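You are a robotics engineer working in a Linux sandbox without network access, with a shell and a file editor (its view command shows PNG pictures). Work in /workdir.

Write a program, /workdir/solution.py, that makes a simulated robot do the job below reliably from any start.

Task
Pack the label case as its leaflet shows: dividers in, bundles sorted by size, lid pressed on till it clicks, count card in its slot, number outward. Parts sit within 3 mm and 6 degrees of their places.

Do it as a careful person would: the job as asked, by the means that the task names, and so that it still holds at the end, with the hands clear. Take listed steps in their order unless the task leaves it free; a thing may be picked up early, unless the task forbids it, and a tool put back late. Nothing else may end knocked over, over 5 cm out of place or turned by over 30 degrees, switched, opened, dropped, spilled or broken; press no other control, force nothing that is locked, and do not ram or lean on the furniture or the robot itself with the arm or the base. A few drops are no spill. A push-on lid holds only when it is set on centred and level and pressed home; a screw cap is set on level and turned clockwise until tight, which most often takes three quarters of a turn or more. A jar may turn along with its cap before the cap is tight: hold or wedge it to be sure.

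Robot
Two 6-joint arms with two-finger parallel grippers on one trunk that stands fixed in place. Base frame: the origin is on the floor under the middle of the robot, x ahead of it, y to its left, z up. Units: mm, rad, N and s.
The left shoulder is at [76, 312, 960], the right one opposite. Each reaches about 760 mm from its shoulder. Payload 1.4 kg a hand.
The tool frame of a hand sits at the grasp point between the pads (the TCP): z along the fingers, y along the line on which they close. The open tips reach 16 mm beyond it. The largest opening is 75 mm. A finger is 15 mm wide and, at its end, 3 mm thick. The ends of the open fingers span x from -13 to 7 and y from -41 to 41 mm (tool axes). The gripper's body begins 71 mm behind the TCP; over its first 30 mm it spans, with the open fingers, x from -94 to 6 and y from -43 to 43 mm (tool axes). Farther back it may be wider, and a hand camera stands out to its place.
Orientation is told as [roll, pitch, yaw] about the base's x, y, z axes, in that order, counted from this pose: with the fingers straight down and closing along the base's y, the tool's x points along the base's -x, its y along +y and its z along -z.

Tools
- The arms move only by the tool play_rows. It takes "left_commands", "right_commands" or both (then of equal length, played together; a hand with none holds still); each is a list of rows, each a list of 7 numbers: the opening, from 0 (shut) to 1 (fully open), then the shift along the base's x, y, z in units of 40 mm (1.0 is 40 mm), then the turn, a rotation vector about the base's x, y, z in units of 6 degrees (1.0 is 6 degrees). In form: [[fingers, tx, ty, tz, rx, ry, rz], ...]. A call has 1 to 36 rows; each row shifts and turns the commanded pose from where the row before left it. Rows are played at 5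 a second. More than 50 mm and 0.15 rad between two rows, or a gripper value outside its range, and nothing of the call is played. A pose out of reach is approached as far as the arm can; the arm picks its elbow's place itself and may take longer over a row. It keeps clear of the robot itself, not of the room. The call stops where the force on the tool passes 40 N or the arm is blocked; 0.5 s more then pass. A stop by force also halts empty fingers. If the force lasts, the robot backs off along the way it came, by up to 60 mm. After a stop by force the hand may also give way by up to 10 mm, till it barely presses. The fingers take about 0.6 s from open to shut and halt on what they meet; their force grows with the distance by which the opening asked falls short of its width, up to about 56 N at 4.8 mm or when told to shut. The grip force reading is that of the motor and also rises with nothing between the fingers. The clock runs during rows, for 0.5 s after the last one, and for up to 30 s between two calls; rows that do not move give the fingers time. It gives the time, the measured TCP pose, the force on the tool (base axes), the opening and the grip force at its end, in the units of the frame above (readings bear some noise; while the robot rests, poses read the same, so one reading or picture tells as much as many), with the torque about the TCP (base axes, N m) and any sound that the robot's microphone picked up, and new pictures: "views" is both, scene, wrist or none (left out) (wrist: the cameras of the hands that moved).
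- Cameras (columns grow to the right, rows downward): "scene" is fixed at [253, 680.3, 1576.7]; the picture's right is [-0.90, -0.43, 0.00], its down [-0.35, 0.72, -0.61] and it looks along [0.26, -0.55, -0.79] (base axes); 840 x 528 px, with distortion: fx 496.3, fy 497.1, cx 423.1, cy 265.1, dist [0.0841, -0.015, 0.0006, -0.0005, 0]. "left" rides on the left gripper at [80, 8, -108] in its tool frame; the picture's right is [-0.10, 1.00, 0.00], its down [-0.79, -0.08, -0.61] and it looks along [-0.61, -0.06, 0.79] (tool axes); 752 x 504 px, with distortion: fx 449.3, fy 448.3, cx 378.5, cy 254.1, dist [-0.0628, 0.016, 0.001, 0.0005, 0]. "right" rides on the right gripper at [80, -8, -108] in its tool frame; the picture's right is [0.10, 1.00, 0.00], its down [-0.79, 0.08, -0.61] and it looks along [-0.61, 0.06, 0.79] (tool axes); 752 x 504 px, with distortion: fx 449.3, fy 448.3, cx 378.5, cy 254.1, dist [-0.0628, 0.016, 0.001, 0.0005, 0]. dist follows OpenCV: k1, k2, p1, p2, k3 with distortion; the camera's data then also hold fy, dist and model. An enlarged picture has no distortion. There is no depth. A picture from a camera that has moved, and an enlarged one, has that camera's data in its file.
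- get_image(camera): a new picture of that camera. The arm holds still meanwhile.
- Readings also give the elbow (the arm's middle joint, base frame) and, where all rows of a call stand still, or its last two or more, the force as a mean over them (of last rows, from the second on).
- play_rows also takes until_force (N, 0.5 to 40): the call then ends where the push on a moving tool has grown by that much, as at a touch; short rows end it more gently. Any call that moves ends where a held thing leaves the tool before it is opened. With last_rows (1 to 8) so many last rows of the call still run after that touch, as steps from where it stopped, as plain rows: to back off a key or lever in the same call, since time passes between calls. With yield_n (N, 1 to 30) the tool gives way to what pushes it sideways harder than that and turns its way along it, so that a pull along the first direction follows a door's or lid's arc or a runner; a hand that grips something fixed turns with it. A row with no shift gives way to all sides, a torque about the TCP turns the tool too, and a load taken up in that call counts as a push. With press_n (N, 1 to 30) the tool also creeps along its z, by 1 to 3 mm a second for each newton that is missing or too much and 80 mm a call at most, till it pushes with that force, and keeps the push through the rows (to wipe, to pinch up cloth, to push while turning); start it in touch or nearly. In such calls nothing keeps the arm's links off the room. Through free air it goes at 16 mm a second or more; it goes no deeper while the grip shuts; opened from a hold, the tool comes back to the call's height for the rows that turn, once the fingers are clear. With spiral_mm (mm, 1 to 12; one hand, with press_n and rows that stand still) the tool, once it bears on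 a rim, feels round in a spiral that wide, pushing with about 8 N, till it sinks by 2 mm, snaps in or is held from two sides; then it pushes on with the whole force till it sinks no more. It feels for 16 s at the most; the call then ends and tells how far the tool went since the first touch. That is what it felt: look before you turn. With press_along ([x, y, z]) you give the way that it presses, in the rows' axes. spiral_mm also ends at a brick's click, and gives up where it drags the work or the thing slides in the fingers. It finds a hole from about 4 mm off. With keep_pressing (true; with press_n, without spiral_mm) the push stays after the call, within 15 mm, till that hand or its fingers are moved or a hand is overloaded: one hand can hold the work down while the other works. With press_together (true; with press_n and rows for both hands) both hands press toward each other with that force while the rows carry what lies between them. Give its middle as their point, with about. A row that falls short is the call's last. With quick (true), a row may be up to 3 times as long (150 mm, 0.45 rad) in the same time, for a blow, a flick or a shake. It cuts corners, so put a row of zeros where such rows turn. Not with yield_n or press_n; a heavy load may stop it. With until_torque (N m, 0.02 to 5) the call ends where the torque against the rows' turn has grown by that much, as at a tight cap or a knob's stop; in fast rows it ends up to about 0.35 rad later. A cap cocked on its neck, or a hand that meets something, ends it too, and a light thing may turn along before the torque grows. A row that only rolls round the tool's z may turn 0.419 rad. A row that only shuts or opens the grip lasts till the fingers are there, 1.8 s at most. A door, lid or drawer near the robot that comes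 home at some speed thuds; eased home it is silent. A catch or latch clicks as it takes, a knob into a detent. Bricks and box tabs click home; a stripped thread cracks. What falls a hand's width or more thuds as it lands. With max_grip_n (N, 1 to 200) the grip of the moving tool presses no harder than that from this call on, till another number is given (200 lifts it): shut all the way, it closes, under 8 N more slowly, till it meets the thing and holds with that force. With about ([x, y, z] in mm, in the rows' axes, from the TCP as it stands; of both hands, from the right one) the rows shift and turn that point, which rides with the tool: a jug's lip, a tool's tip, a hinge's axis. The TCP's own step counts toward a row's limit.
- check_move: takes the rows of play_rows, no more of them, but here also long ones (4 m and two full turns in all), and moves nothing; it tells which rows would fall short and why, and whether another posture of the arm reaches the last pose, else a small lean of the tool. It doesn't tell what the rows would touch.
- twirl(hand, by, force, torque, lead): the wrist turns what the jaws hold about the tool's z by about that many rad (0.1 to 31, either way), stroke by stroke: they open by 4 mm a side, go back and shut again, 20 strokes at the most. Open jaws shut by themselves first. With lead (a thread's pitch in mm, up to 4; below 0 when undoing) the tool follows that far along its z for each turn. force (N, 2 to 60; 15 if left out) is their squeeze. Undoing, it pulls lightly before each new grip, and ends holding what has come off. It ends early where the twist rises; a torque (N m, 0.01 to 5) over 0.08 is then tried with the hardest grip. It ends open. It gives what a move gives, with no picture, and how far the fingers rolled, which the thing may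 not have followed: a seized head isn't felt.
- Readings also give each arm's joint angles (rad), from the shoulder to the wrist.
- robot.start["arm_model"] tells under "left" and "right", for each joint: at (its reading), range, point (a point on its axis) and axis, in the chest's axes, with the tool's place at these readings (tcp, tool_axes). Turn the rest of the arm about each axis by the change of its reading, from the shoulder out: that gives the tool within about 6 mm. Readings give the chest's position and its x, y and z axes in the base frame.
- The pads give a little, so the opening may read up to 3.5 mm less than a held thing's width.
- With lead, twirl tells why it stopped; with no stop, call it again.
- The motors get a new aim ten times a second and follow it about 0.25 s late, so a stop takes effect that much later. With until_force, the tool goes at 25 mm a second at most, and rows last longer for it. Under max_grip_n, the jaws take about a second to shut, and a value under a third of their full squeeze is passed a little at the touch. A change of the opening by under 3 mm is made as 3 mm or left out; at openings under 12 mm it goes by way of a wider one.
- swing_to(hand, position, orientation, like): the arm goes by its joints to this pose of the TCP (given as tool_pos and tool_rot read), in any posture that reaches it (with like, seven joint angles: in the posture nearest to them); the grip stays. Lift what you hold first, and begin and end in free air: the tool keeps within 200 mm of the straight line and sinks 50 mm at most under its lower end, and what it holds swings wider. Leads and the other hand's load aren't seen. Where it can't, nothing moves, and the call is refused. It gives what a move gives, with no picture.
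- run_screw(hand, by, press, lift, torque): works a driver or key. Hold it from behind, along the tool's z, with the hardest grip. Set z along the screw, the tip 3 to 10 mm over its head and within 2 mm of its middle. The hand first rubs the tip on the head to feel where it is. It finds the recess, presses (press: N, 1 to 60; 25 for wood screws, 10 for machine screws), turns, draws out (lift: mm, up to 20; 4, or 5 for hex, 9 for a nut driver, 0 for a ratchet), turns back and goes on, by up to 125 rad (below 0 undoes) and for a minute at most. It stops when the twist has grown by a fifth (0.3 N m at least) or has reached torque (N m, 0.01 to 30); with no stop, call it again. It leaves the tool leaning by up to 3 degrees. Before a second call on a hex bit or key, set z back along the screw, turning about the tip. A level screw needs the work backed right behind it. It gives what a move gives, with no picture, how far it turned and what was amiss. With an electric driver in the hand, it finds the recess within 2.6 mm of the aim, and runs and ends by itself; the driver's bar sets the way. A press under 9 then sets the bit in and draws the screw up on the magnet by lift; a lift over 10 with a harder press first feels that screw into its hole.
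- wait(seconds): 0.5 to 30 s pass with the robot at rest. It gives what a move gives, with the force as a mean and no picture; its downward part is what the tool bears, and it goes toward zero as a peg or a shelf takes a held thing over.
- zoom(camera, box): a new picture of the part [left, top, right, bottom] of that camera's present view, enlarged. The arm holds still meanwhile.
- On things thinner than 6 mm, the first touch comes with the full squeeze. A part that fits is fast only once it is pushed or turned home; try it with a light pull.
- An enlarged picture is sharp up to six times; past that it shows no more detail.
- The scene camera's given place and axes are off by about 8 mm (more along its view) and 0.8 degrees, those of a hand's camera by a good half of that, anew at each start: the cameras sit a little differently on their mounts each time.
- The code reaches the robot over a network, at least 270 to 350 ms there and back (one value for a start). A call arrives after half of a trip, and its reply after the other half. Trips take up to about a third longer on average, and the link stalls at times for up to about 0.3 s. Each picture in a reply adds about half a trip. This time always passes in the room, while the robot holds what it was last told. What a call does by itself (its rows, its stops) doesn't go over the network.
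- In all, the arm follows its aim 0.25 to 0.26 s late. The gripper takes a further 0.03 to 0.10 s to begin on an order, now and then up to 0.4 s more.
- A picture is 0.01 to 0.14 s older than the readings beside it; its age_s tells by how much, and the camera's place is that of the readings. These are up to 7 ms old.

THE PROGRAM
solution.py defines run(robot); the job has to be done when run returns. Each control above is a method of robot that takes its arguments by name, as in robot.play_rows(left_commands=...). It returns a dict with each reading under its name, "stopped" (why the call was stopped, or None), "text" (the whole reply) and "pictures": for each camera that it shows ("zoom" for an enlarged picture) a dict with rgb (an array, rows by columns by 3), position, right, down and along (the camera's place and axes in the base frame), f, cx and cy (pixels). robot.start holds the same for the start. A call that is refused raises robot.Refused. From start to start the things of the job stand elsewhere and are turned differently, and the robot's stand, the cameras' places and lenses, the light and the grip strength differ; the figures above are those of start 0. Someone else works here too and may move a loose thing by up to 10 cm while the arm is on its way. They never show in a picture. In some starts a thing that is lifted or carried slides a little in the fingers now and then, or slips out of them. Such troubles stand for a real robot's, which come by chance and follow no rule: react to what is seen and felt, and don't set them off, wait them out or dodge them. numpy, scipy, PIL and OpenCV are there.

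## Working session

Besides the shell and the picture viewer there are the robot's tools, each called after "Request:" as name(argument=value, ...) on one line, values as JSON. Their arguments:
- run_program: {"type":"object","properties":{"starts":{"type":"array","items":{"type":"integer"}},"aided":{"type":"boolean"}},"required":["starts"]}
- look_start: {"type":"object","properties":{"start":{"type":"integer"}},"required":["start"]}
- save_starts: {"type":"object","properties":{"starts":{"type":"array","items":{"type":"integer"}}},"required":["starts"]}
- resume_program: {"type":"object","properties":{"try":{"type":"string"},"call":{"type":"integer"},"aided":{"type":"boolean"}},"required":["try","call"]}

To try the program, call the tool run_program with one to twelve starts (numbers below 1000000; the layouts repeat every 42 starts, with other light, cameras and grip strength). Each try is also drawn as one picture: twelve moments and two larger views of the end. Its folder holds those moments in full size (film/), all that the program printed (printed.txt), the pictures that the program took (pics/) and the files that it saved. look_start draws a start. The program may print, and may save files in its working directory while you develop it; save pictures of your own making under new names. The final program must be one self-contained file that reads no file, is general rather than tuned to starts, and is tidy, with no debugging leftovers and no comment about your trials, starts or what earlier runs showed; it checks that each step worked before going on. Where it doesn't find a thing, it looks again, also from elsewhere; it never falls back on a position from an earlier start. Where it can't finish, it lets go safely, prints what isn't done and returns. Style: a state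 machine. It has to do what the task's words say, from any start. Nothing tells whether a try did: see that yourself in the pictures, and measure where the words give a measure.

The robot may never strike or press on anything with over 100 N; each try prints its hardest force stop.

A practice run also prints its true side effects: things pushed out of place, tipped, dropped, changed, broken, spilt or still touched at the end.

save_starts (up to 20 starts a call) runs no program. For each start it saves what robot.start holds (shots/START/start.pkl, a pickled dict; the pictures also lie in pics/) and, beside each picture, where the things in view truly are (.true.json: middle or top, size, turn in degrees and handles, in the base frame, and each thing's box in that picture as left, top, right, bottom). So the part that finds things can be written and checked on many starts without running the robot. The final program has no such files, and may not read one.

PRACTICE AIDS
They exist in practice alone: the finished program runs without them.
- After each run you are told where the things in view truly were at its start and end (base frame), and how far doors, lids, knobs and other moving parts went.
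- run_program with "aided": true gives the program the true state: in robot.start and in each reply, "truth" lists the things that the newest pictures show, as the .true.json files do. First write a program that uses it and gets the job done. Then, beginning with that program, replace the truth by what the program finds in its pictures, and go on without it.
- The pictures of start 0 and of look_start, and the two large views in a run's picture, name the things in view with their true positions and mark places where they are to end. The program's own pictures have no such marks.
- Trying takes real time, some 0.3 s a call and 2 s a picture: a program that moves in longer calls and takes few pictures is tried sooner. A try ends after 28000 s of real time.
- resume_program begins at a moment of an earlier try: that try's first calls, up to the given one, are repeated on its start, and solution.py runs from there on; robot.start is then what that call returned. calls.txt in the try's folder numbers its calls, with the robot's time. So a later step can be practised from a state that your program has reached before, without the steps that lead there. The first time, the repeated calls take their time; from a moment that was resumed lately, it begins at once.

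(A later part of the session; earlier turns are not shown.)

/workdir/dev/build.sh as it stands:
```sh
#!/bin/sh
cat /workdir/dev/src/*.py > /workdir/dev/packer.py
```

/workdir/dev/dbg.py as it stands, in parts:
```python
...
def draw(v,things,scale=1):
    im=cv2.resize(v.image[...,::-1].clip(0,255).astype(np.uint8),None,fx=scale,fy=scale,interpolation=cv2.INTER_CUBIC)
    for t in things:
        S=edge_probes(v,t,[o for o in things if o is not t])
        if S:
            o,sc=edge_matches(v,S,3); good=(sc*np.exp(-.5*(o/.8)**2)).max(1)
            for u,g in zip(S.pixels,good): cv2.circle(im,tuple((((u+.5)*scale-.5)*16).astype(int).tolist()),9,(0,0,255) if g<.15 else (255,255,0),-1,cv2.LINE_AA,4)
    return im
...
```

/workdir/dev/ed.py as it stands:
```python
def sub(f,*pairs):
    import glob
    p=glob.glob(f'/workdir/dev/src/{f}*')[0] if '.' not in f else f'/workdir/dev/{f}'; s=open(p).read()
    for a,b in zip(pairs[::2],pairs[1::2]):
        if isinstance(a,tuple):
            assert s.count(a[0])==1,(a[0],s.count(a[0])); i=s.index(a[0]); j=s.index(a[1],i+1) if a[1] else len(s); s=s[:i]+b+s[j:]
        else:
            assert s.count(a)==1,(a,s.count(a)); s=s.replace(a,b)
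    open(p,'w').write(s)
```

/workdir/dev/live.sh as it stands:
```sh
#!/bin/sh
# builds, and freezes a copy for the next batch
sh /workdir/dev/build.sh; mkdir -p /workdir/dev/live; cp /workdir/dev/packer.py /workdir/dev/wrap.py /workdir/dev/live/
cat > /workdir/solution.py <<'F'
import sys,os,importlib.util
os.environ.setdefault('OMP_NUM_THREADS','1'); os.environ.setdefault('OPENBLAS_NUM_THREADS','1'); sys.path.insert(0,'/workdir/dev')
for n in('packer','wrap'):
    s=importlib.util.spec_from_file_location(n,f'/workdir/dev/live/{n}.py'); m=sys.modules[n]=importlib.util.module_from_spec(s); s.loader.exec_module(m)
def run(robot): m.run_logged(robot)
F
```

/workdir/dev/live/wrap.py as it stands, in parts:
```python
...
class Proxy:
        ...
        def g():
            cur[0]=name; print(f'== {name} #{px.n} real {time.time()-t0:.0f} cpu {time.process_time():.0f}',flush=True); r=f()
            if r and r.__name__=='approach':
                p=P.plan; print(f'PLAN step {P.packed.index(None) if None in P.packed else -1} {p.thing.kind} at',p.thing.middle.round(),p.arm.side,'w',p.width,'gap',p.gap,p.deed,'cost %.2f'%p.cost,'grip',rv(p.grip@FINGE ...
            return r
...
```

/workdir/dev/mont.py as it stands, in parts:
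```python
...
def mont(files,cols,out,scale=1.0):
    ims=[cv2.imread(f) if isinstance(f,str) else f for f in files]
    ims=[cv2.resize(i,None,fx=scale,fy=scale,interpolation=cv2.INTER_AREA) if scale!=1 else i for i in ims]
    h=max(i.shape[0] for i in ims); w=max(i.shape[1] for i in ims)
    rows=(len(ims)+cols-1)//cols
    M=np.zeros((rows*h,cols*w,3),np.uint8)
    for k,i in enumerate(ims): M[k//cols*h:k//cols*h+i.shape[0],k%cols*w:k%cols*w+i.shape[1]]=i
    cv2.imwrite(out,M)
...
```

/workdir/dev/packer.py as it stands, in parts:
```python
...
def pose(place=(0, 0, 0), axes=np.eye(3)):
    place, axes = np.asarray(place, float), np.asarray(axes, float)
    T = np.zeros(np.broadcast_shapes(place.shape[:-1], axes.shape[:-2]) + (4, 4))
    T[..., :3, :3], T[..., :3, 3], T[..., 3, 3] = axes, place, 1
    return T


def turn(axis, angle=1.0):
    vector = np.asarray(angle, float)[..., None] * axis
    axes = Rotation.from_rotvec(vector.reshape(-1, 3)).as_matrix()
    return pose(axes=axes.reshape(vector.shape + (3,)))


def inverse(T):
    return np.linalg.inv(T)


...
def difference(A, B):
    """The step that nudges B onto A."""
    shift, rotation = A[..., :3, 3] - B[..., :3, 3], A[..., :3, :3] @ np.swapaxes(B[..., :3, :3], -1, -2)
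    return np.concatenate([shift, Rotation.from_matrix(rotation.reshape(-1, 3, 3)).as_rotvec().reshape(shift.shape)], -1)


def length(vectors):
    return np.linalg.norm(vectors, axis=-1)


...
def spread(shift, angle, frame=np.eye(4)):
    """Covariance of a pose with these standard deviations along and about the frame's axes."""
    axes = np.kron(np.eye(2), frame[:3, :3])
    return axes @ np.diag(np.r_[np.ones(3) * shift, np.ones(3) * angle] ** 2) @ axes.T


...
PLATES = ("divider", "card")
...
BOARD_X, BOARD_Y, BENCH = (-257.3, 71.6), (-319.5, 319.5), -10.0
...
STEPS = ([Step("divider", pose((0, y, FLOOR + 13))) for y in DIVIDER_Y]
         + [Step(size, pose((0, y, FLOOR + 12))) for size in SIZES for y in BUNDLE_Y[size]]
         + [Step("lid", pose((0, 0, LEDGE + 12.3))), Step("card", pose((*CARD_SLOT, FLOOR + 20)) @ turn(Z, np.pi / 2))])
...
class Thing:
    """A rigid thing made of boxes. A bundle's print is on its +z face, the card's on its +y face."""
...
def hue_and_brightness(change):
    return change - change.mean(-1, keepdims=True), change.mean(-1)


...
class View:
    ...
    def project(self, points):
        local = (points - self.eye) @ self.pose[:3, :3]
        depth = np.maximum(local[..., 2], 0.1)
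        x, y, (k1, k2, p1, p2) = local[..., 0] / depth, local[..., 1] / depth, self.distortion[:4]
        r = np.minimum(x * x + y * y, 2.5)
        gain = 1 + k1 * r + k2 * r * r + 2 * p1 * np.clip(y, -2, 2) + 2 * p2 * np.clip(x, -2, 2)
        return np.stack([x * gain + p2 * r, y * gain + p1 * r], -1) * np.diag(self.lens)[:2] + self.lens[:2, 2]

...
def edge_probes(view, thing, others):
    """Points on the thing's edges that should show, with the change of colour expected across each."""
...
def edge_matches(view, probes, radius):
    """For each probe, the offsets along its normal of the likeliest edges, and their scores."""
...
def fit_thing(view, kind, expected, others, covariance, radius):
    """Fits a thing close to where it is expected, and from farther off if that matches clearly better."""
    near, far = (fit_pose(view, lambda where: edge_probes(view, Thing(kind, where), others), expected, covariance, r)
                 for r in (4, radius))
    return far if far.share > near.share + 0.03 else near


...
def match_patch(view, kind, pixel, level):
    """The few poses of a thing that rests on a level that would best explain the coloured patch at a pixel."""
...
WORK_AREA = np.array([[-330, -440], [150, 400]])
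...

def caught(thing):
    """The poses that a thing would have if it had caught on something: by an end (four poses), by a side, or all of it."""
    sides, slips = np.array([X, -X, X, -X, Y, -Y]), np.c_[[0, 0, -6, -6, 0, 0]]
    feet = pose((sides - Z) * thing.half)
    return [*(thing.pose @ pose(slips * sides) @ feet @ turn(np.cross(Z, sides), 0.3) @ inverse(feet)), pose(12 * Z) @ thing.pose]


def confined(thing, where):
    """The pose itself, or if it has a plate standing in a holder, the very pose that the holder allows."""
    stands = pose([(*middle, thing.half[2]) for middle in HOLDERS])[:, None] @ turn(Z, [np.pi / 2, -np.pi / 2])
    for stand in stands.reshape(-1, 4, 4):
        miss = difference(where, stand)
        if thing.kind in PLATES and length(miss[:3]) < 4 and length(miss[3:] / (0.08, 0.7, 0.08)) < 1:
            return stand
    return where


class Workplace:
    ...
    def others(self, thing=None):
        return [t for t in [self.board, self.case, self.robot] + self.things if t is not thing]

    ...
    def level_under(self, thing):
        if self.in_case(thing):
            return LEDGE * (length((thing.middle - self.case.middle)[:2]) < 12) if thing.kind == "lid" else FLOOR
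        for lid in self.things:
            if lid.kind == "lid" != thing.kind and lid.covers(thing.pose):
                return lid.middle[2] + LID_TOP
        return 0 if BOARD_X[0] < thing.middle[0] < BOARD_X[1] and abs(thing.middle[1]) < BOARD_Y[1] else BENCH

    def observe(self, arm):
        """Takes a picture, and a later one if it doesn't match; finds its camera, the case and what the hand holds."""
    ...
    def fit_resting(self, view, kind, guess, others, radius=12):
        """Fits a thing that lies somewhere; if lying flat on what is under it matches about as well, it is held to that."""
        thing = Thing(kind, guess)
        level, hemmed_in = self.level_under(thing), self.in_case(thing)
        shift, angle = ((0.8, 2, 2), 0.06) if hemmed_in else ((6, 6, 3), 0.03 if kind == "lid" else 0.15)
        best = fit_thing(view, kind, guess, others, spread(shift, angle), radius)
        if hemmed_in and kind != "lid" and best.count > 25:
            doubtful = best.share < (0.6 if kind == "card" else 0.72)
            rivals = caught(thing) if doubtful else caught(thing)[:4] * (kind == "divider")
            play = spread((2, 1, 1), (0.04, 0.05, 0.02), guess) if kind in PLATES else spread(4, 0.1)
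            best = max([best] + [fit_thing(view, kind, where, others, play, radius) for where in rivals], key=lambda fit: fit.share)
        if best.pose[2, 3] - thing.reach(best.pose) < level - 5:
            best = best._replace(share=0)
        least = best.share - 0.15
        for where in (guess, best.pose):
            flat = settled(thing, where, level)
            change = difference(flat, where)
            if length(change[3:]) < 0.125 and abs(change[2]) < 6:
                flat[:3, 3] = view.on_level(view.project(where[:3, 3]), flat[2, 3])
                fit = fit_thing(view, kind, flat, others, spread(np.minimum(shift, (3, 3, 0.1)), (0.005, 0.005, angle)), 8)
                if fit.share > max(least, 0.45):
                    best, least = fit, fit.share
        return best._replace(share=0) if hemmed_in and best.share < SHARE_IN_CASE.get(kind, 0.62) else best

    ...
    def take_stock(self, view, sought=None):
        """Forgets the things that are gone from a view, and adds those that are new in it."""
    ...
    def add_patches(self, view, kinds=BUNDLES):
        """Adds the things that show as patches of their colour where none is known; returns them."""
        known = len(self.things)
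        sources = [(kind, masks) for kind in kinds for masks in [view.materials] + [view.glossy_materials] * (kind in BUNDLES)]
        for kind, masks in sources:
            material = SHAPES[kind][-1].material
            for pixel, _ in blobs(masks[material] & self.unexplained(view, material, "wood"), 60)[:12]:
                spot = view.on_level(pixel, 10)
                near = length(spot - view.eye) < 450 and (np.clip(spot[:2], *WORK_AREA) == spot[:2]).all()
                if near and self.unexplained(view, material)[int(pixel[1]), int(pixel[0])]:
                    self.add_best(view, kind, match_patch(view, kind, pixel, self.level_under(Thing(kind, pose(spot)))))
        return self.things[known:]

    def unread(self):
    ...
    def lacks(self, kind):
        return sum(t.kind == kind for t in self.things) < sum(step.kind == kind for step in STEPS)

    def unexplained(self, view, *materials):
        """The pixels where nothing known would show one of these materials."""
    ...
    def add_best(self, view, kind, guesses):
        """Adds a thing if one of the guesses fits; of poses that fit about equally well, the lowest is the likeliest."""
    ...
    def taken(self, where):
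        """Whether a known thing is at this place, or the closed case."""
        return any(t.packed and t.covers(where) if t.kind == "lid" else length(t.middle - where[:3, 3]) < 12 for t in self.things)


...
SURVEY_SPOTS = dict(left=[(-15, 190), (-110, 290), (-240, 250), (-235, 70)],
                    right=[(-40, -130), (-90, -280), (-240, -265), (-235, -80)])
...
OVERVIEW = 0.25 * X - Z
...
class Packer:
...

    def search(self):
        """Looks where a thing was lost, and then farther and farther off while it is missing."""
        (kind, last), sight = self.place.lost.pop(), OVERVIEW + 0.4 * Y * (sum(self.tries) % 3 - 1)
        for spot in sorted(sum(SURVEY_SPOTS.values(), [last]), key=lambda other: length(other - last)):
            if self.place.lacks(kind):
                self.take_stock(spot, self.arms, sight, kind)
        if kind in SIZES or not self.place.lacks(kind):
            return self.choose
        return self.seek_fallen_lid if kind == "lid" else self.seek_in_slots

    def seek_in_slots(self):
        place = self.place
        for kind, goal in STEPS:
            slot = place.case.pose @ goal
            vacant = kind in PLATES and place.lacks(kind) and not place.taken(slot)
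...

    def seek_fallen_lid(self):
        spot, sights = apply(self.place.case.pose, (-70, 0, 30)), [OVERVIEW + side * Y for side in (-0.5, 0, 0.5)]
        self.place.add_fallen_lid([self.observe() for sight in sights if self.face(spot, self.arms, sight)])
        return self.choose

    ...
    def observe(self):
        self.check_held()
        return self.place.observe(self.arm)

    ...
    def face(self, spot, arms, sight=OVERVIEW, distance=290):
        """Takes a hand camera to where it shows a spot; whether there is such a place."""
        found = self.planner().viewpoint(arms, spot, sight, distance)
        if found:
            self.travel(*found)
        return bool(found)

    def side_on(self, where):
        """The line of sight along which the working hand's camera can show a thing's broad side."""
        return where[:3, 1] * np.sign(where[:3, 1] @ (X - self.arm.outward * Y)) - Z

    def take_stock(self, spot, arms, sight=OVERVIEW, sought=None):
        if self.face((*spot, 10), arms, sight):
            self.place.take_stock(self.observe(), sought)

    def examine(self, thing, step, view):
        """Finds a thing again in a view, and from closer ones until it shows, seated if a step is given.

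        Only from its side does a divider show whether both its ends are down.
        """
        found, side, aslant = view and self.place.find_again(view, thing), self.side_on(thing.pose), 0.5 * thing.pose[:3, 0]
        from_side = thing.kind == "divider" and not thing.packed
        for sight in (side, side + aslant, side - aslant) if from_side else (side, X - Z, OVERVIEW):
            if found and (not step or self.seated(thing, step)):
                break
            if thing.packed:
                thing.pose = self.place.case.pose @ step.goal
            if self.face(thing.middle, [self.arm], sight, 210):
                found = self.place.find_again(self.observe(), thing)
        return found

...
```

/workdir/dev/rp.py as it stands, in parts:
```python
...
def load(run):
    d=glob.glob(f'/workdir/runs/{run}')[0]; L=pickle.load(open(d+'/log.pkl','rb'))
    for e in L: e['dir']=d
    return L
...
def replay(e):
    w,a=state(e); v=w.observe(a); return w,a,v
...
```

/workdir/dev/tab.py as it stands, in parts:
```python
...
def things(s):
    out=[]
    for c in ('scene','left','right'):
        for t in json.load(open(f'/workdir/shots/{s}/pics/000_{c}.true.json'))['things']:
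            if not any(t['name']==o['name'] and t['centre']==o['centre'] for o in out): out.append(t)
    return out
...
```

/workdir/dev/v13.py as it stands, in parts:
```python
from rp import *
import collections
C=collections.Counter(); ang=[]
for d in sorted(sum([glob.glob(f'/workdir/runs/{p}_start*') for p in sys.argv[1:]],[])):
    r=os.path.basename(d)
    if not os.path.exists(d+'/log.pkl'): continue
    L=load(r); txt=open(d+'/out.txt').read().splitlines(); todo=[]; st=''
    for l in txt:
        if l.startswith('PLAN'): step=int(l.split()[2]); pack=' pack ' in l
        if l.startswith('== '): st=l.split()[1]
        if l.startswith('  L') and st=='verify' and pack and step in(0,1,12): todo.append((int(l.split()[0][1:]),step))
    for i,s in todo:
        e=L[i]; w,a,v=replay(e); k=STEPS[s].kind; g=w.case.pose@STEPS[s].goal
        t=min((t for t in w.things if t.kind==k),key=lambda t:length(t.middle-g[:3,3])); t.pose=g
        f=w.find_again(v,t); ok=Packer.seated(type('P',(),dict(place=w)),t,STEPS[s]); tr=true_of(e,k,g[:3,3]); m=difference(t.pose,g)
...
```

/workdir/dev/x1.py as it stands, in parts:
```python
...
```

View /workdir/pics/m1.png

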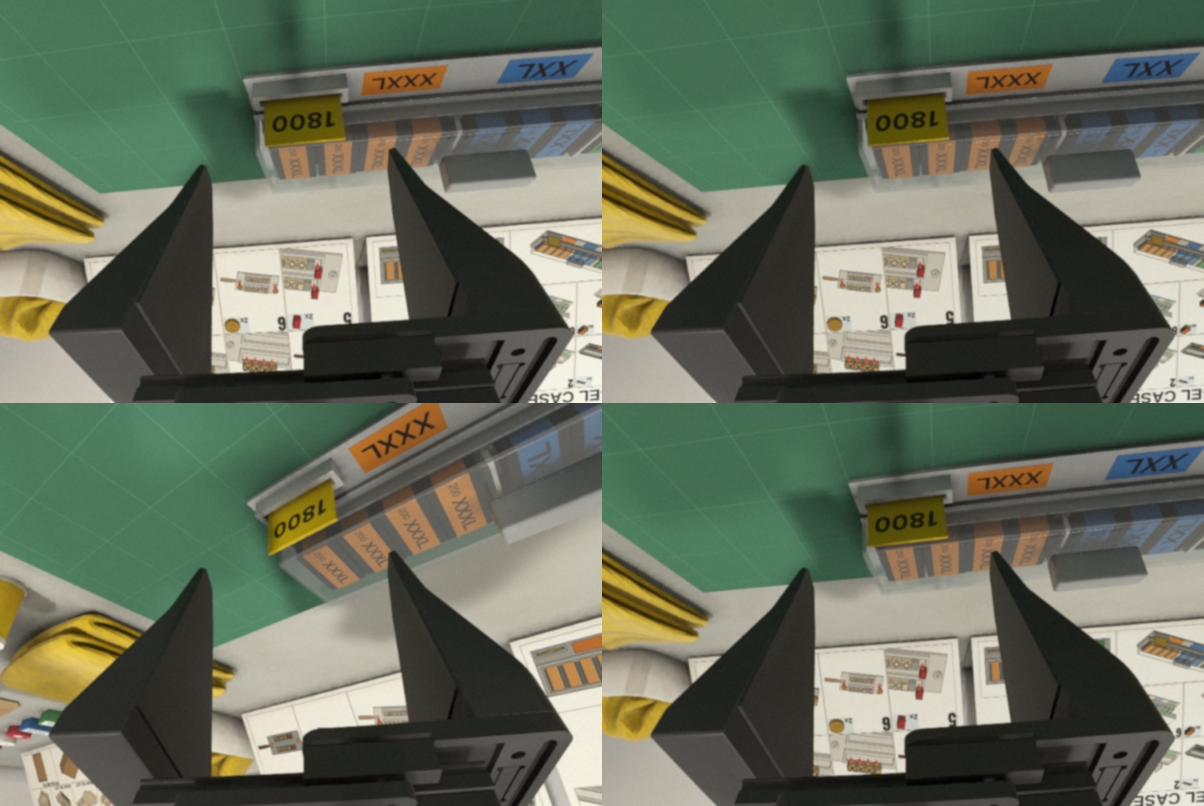

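```bash
cd /workdir/dev; sed -n '/^def visible_edges/,/^def loosened/p;/^Fit/p' src/30_*.py | head -5; grep -n "^def \|^class " src/30_*.py; sed -n '/^def edge_points/,/^def fit_camera/p' src/30_*.py | head -5; sed -n 95,200p src/30_*.py
```

```text
Fit = namedtuple("Fit", "pose information share count")
13:def contrast(before, after):
17:def hue_and_brightness(change):
21:def chroma(rgb):
26:class View:
109:def edge_probes(view, thing, others):
139:def finger_probes(view, tool, opening):
153:def edge_matches(view, probes, radius):
173:def fit_pose(view, probe, expected, covariance, radius, camera=False):
203:def fit_camera(view, landmark, others, expected, covariance, radius):
214:def fit_thing(view, kind, expected, others, covariance, radius):
221:def loosened(fit, covariance):
225:def merged(fits):
232:def blobs(mask, least):
239:def find_case(view, model, contents=()):
266:def resting_turns(kind):
277:def match_patch(view, kind, pixel, level):
301:def match_lid(view, bare):
318:def shows_print(view, thing, axis, others):
        masks["cloth"] = (masks["case"] & (brightness < 75)) | (brightness < 28)
        masks["white"] = masks["case"] & (brightness > 85) & (length(hues - known[-1]) < 0.11)
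        return {name: mask & (self.free > 0) for name, mask in masks.items()}

    def glossy_materials(self):
        """The same masks, widened for gloss: it greys a bundle's cloth, and fades its band to the hue of wood or board."""
        rgb, masks, known = self.balanced, self.materials, chroma([COLOURS[name] for name in BUNDLES])
        nearest = (chroma(rgb) @ (known.T / length(known))).argmax(-1)
        faded = masks["wood"] | masks["mat"] & (rgb.max(-1) > 148)
        bands = {name: masks[name] | faded & (nearest == index) for index, name in enumerate(BUNDLES)}
        return masks | bands | dict(cloth=masks["cloth"] | masks["case"] & (rgb.max(-1) < 100))


def edge_probes(view, thing, others):
    """Points on the thing's edges that should show, with the change of colour expected across each."""
    ends = apply(thing.pose, thing.edges)
    spans = ends[:, 1] - ends[:, 0]
    pixels_per_mm = view.lens[0, 0] / np.maximum(length(ends.mean(1) - view.eye), 90)
    sizes = length(spans) * pixels_per_mm
    counts = np.clip(sizes / 8, 1 if len(ends) > 100 else np.clip(sizes / 2.5, 1, 12), 100).astype(int)
    edge = np.repeat(np.arange(len(ends)), counts)
    along = (np.arange(len(edge)) - (np.cumsum(counts) - counts)[edge] + 0.5) / counts[edge]
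    points = ends[edge, 0] + along[:, None] * spans[edge]
    pixels = view.project(points)
    tangents = (view.project(points + 0.001 * spans[edge]) - pixels) * 1000
    keep = view.shows(pixels) & (length(tangents) * np.minimum(along, 1 - along) > 2)
    solids = Solids([thing] + others)
    sight = points[keep] - view.eye
    depths = Solids([thing] + others, thing.kind != "case").cast(view.eye, sight / length(sight)[:, None])[0]
    keep[keep] = depths > length(sight) - 0.15
    if keep.sum() < 8:
        return None
    points, pixels, tangents = points[keep], pixels[keep], tangents[keep]
    normals = tangents[:, ::-1] * (-1, 1) / length(tangents)[:, None]
    (_, facing_a, seen_a), (_, facing_b, seen_b) = (solids.cast(view.eye, view.rays(pixels + k * normals)) for k in (-1.5, 1.5))
    change, shaded = contrast(seen_a, seen_b), np.minimum(facing_a[:, 2], facing_b[:, 2]) < 0.6
    doubt = 0.15 * shaded + 0.4 * (thing.kind == "divider")  # How bright a divider looks depends on the shadows.
    keep = length(change) > 0.06
    if keep.sum() < 8:
        return None
    return Probes(points[keep], pixels[keep], normals[keep], change[keep], doubt[keep])


def finger_probes(view, tool, opening):
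    points, normals = [], []
    for side, k in itertools.product((-1, 1), range(len(FINGER) - 1)):
        a, b = apply(tool, (FINGER[k:k + 2] + Y * opening / 2) * (1, side, 1))
        tangent = view.project(b) - view.project(a)
        count = max(6, int(length(tangent) / 5))
        along = np.linspace(0.05, 0.95, count) if length(b - a) > 5 else np.linspace(0.4, 0.6, count)
        points.append(a + along[:, None] * (b - a))
        normals.append(np.tile(side * tangent[::-1] * (-1, 1) / length(tangent), (count, 1)))
    points = np.concatenate(points)
    return Probes(points, view.project(points), np.concatenate(normals), np.full(points.shape, 0.8),
                  np.full(len(points), 0.15))


def edge_matches(view, probes, radius):
    """For each probe, the offsets along its normal of the likeliest edges, and their scores."""
    steps = np.arange(-radius - 3, radius + 4)
    lines = probes.pixels[:, None] + steps[:, None] * probes.normals[:, None]
    across = probes.normals[:, None, ::-1] * (1, -1)
    profile = sum(view.colours(lines + k * across) for k in (-1.5, 0, 1.5)) / 3
    slope = length(profile[:, 2:] - profile[:, :-2])
    before, here, after = slope[:, 1:-3], slope[:, 2:-2], slope[:, 3:-1]
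    hue, brightness = hue_and_brightness(contrast(profile[:, 1:-5], profile[:, 5:-1]))
    due_hue, due_brightness = hue_and_brightness(0.85 * probes.contrast[:, None])
    doubt = probes.doubt[:, None]
    misfit = (length(hue - due_hue) / (0.03 + 0.4 * length(due_hue) + 0.03 * (doubt > 0))) ** 2
    misfit += ((brightness - due_brightness) / (0.1 + 0.35 * np.abs(due_brightness) + 0.5 * length(due_hue) + doubt)) ** 2
    strength = np.minimum(np.hypot(2.5 * length(hue), brightness) / np.minimum(np.hypot(2.5 * length(due_hue), due_brightness), 0.15), 1)
    scores = np.exp(-0.5 * misfit) * strength ** 2 * ((here > before) & (here >= after) & (here > 3))
    offsets = steps[3:-3] + np.clip(0.5 * (before - after) / np.minimum(before - 2 * here + after, -1e-6), -1, 1)
    best = np.argsort(-scores, 1)[:, :5]
    return np.take_along_axis(offsets, best, 1), np.take_along_axis(scores, best, 1)


def fit_pose(view, probe, expected, covariance, radius, camera=False):
    """Fits a pose so that the edges given by probe(pose) fall on edges of the picture.

    The pose is a thing's, or with camera=True the view's own. It is drawn towards the expected
    one as the covariance allows; edges are first sought within radius pixels.
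    """
    current, stiffness = expected, np.linalg.inv(covariance)
    radii = [int(r) for r in (radius, radius / 2, radius / 5) if r >= 5] + [4, 3]
    for radius in radii:
        probes = probe(current)
        if probes is None:
            return Fit(expected, np.zeros((6, 6)), 0.0, 0)
        moved = view.project(probes.points + 0.05 * np.eye(3)[:, None]) - probes.pixels
        slopes = (moved * probes.normals).sum(2).T / 0.05
        slopes = np.c_[slopes, np.cross(probes.points - current[:3, 3], slopes)] * (-1 if camera else 1)
        offsets, scores = edge_matches(view, probes, radius)
        pull, step = stiffness @ difference(current, expected), np.zeros(6)
        for blur in np.geomspace(0.6 * radius, max(0.6, radius / 10), 14):
            votes = scores * np.exp(-0.5 * ((offsets - (slopes @ step)[:, None]) / blur) ** 2)
            total = votes.sum(1)
            weights = total / (total + 0.08) * np.sqrt(scores.max(1))
            weighted = slopes.T * weights / (2 * blur) ** 2
            targets = (votes * offsets).sum(1) / (total + 1e-12)
            step = np.linalg.solve(weighted @ slopes + stiffness, weighted @ targets - pull)
        current = nudged(current, step)
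    hue, brightness = hue_and_brightness(probes.contrast)
    matched = weights[np.hypot(2.5 * length(hue), brightness) > 0.15] > 0.35
    return Fit(current, weighted @ slopes, float(matched.sum() / max(len(matched), 1)), len(matched))
```

```bash
cd /workdir/dev; cat > y4.py <<'E'
from rp import *
ims=[]
for r,i in (('041_start570',151),('041_start570',153)):
    e=load(r)[i]; w,a,v=replay(e); g=w.case.pose@STEPS[12].goal; t=[t for t in w.things if t.kind=='card'][0]; o=w.others(t)
    f=fit_thing(v,'card',g,o,spread((.8,2,.1),(.005,.005,.06)),8); f2=fit_thing(v,'card',g,o,spread((.8,2,2),.06),12); print(f.share,f.count,f2.share,difference(f2.pose,g).round(2))
    p=edge_probes(v,Thing('card',f.pose),o); off,sc=edge_matches(v,p,3); h,b=hue_and_brightness(p.contrast); strong=np.hypot(2.5*length(h),b)>.15
    im=draw(v,[],5).copy()
    for u,s,k in zip(p.pixels,sc.max(1),strong): cv2.circle(im,tuple(((u+.5)*5).astype(int)),4,(0,255,0) if s>.3 else (255,0,0),-1 if k else 1)
    c=(v.project(g[:3,3])*5).astype(int); ims.append(im[c[1]-280:c[1]+280,c[0]-330:c[0]+330])
mont(ims,2,'/workdir/pics/m1.png')
E
python y4.py
```

```text
0.6190476190476191 42 0.5952380952380952 [ 0.33  0.55  0.18 -0.    0.01 -0.01]
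0.6744186046511628 43 0.6904761904761905 [0.27 0.84 0.12 0.02 0.02 0.02]
```

View /workdir/pics/m1.png

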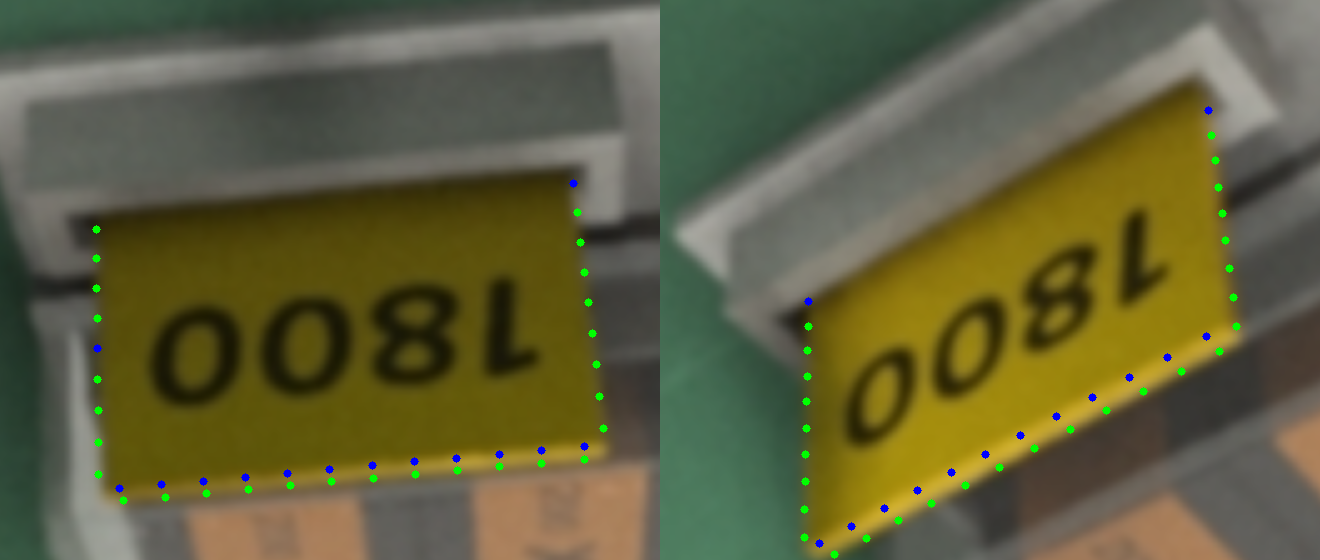

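```bash
cd /workdir/dev; cat > /tmp/e.py <<'E'
from ed import *
sub('50',
('def caught(thing):','def confined'),
'''def caught(thing):
    """The poses that a thing would have if one end of it had caught on something; a bundle can also rest on one side, or on top."""
    sides, slips = np.array([X, -X, X, -X, Y, -Y]), np.c_[[0, 0, -6, -6, 0, 0]]
    feet = pose((sides - Z) * thing.half)
    tipped = thing.pose @ pose(slips * sides) @ feet @ turn(np.cross(Z, sides), 0.3) @ inverse(feet)
    return tipped[:4] if thing.kind in PLATES else [*tipped, pose(12 * Z) @ thing.pose]


''',
('        if hemmed_in and kind != "lid" and best.count > 25:','        if best.pose[2, 3] - thing.reach'),
'''        if hemmed_in and best.count > 25 and (kind in PLATES or kind != "lid" and best.share < 0.72):
            play = spread((2, 1, 1), (0.04, 0.05, 0.02), guess) if kind in PLATES else spread(4, 0.1)
            best = max([best] + [fit_thing(view, kind, where, others, play, radius) for where in caught(thing)], key=lambda fit: fit.share)
''',
('                near = length(spot - view.eye) < 450','        return self.things[known:]'),
'''                near = length(spot - view.eye) < 450 and (np.clip(spot[:2], *WORK_AREA) == spot[:2]).all()
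                level = self.level_under(Thing(kind, pose(spot)))
                if near and (level > BENCH or kind not in PLATES) and self.unexplained(view, material)[int(pixel[1]), int(pixel[0])]:
                    self.add_best(view, kind, match_patch(view, kind, pixel, level))
''')
sub('70',
('    def search(self):','    def seek_fallen_lid'),
'''    def search(self):
        """Looks for a plate in its slots, for any thing where it was lost, and then farther and farther off while it is missing."""
        place, sight = self.place, OVERVIEW + 0.4 * Y * (sum(self.tries) % 3 - 1)
        kind, last = place.lost.pop()
        for goal in [step.goal for step in STEPS if step.kind == kind in PLATES]:
            slot = place.case.pose @ goal
            if place.lacks(kind) and not place.taken(slot) and self.face(slot[:3, 3], [self.arm], self.side_on(slot), 210):
                place.add_best(self.observe(), kind, [place.case.pose @ goal])
        for spot in sorted(sum(SURVEY_SPOTS.values(), [last]), key=lambda other: length(other - last)):
            if place.lacks(kind):
                self.take_stock(spot, self.arms, sight, kind)
        return self.seek_fallen_lid if kind == "lid" and place.lacks(kind) else self.choose

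''',
'''            if thing.packed:
                thing.pose = self.place.case.pose @ step.goal
''','''            if step and (thing.packed or not found):
                thing.pose = self.place.case.pose @ step.goal
''')
E
PYTHONPATH=. python /tmp/e.py; sh build.sh; (timeout 570 python v13.py 030 031 032 033 041 > /tmp/a.txt 2>&1 & timeout 570 python x1.py 032 033 037 041 > /tmp/b.txt 2>&1; wait); cat /tmp/a.txt; grep -v None /tmp/b.txt; tail -1 /tmp/b.txt
```

```text
030_start299 29 divider True False [ 1.25  0.52  5.81  0.01  0.26 -0.  ] [0.2 0.  5. ]
030_start299 30 divider True True [ 0.   -0.16  0.01  0.   -0.    0.01] [ 0.3 -0.1  5. ]
030_start299 31 divider True True [ 0.   -0.2   0.01  0.   -0.    0.01] [ 0.2 -0.1  5. ]
030_start300 16 divider True False [ 0.48 -6.58 -0.01 -0.    0.   -0.01] [-0.3 -5.1  0. ]
030_start300 17 divider True False [ 0.02 -5.63 -0.   -0.    0.   -0.02] [-0.4 -4.7  0. ]
030_start300 18 divider False True [0. 0. 0. 0. 0. 0.] [-0.4 -6.   0. ]
032_start366 51 divider True False [ 2.5   0.02  6.8  -0.01 -0.32  0.02] [ 2.4 -0.6  6. ]
032_start366 52 divider True False [ 0.01 -0.4   6.85  0.01 -0.31  0.03] [ 2.4 -0.6  6. ]
032_start366 53 divider True False [ 0.01 -0.38  6.82  0.02 -0.32  0.03] [ 2.4 -0.6  6. ]
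Counter({('divider', True, True): 98, ('card', True, True): 52, ('divider', True, False): 6, ('divider', False, True): 1}) [0.01 0.02 0.04 0.32]
032_start350 112 divider -20.2 True False [-0.    0.8   6.09 -0.12 -0.3   0.01] [-0.6  0.5  0. ]
032_start363 111 xxl -0.2 True False [-1.53 -0.11  0.22  0.01 -0.18  0.01] [-0.9 -0.7  0. ]
033_start402 125 divider 76.6 False True [0. 0. 0. 0. 0. 0.] [0.2 0.6 0. ]
033_start410 111 divider -20.2 False True [0. 0. 0. 0. 0. 0.] [-0.2  0.6  0. ]
033_start410 111 divider 76.6 False True [0. 0. 0. 0. 0. 0.] [-0.5  0.8  0. ]
033_start410 112 divider 76.6 False True [0. 0. 0. 0. 0. 0.] [-0.6  0.6  0. ]
037_start516 150 divider 76.6 False True [0. 0. 0. 0. 0. 0.] [-3.8  1.2  0. ]
041_start587 116 divider 76.6 False True [0. 0. 0. 0. 0. 0.] [ 0.4 -0.5  0. ]
Counter({('bundle', True, True): 445, ('divider', True, True): 92, ('lid', True, True): 46, ('card', True, True): 46, ('bundle', None, True): 13, ('divider', False, True): 6, ('divider', None, True): 3, ('divider', True, False): 1, ('bundle', True, False): 1})
```

```bash
cd /workdir/dev; sh live.sh; cp -r src src_bak15; python -c "
print([(s,s%42) for s in (631,632,635,638,642,645,649,652,657,659,662,667)])"
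```

```text
[(631, 1), (632, 2), (635, 5), (638, 8), (642, 12), (645, 15), (649, 19), (652, 22), (657, 27), (659, 29), (662, 32), (667, 37)]
```

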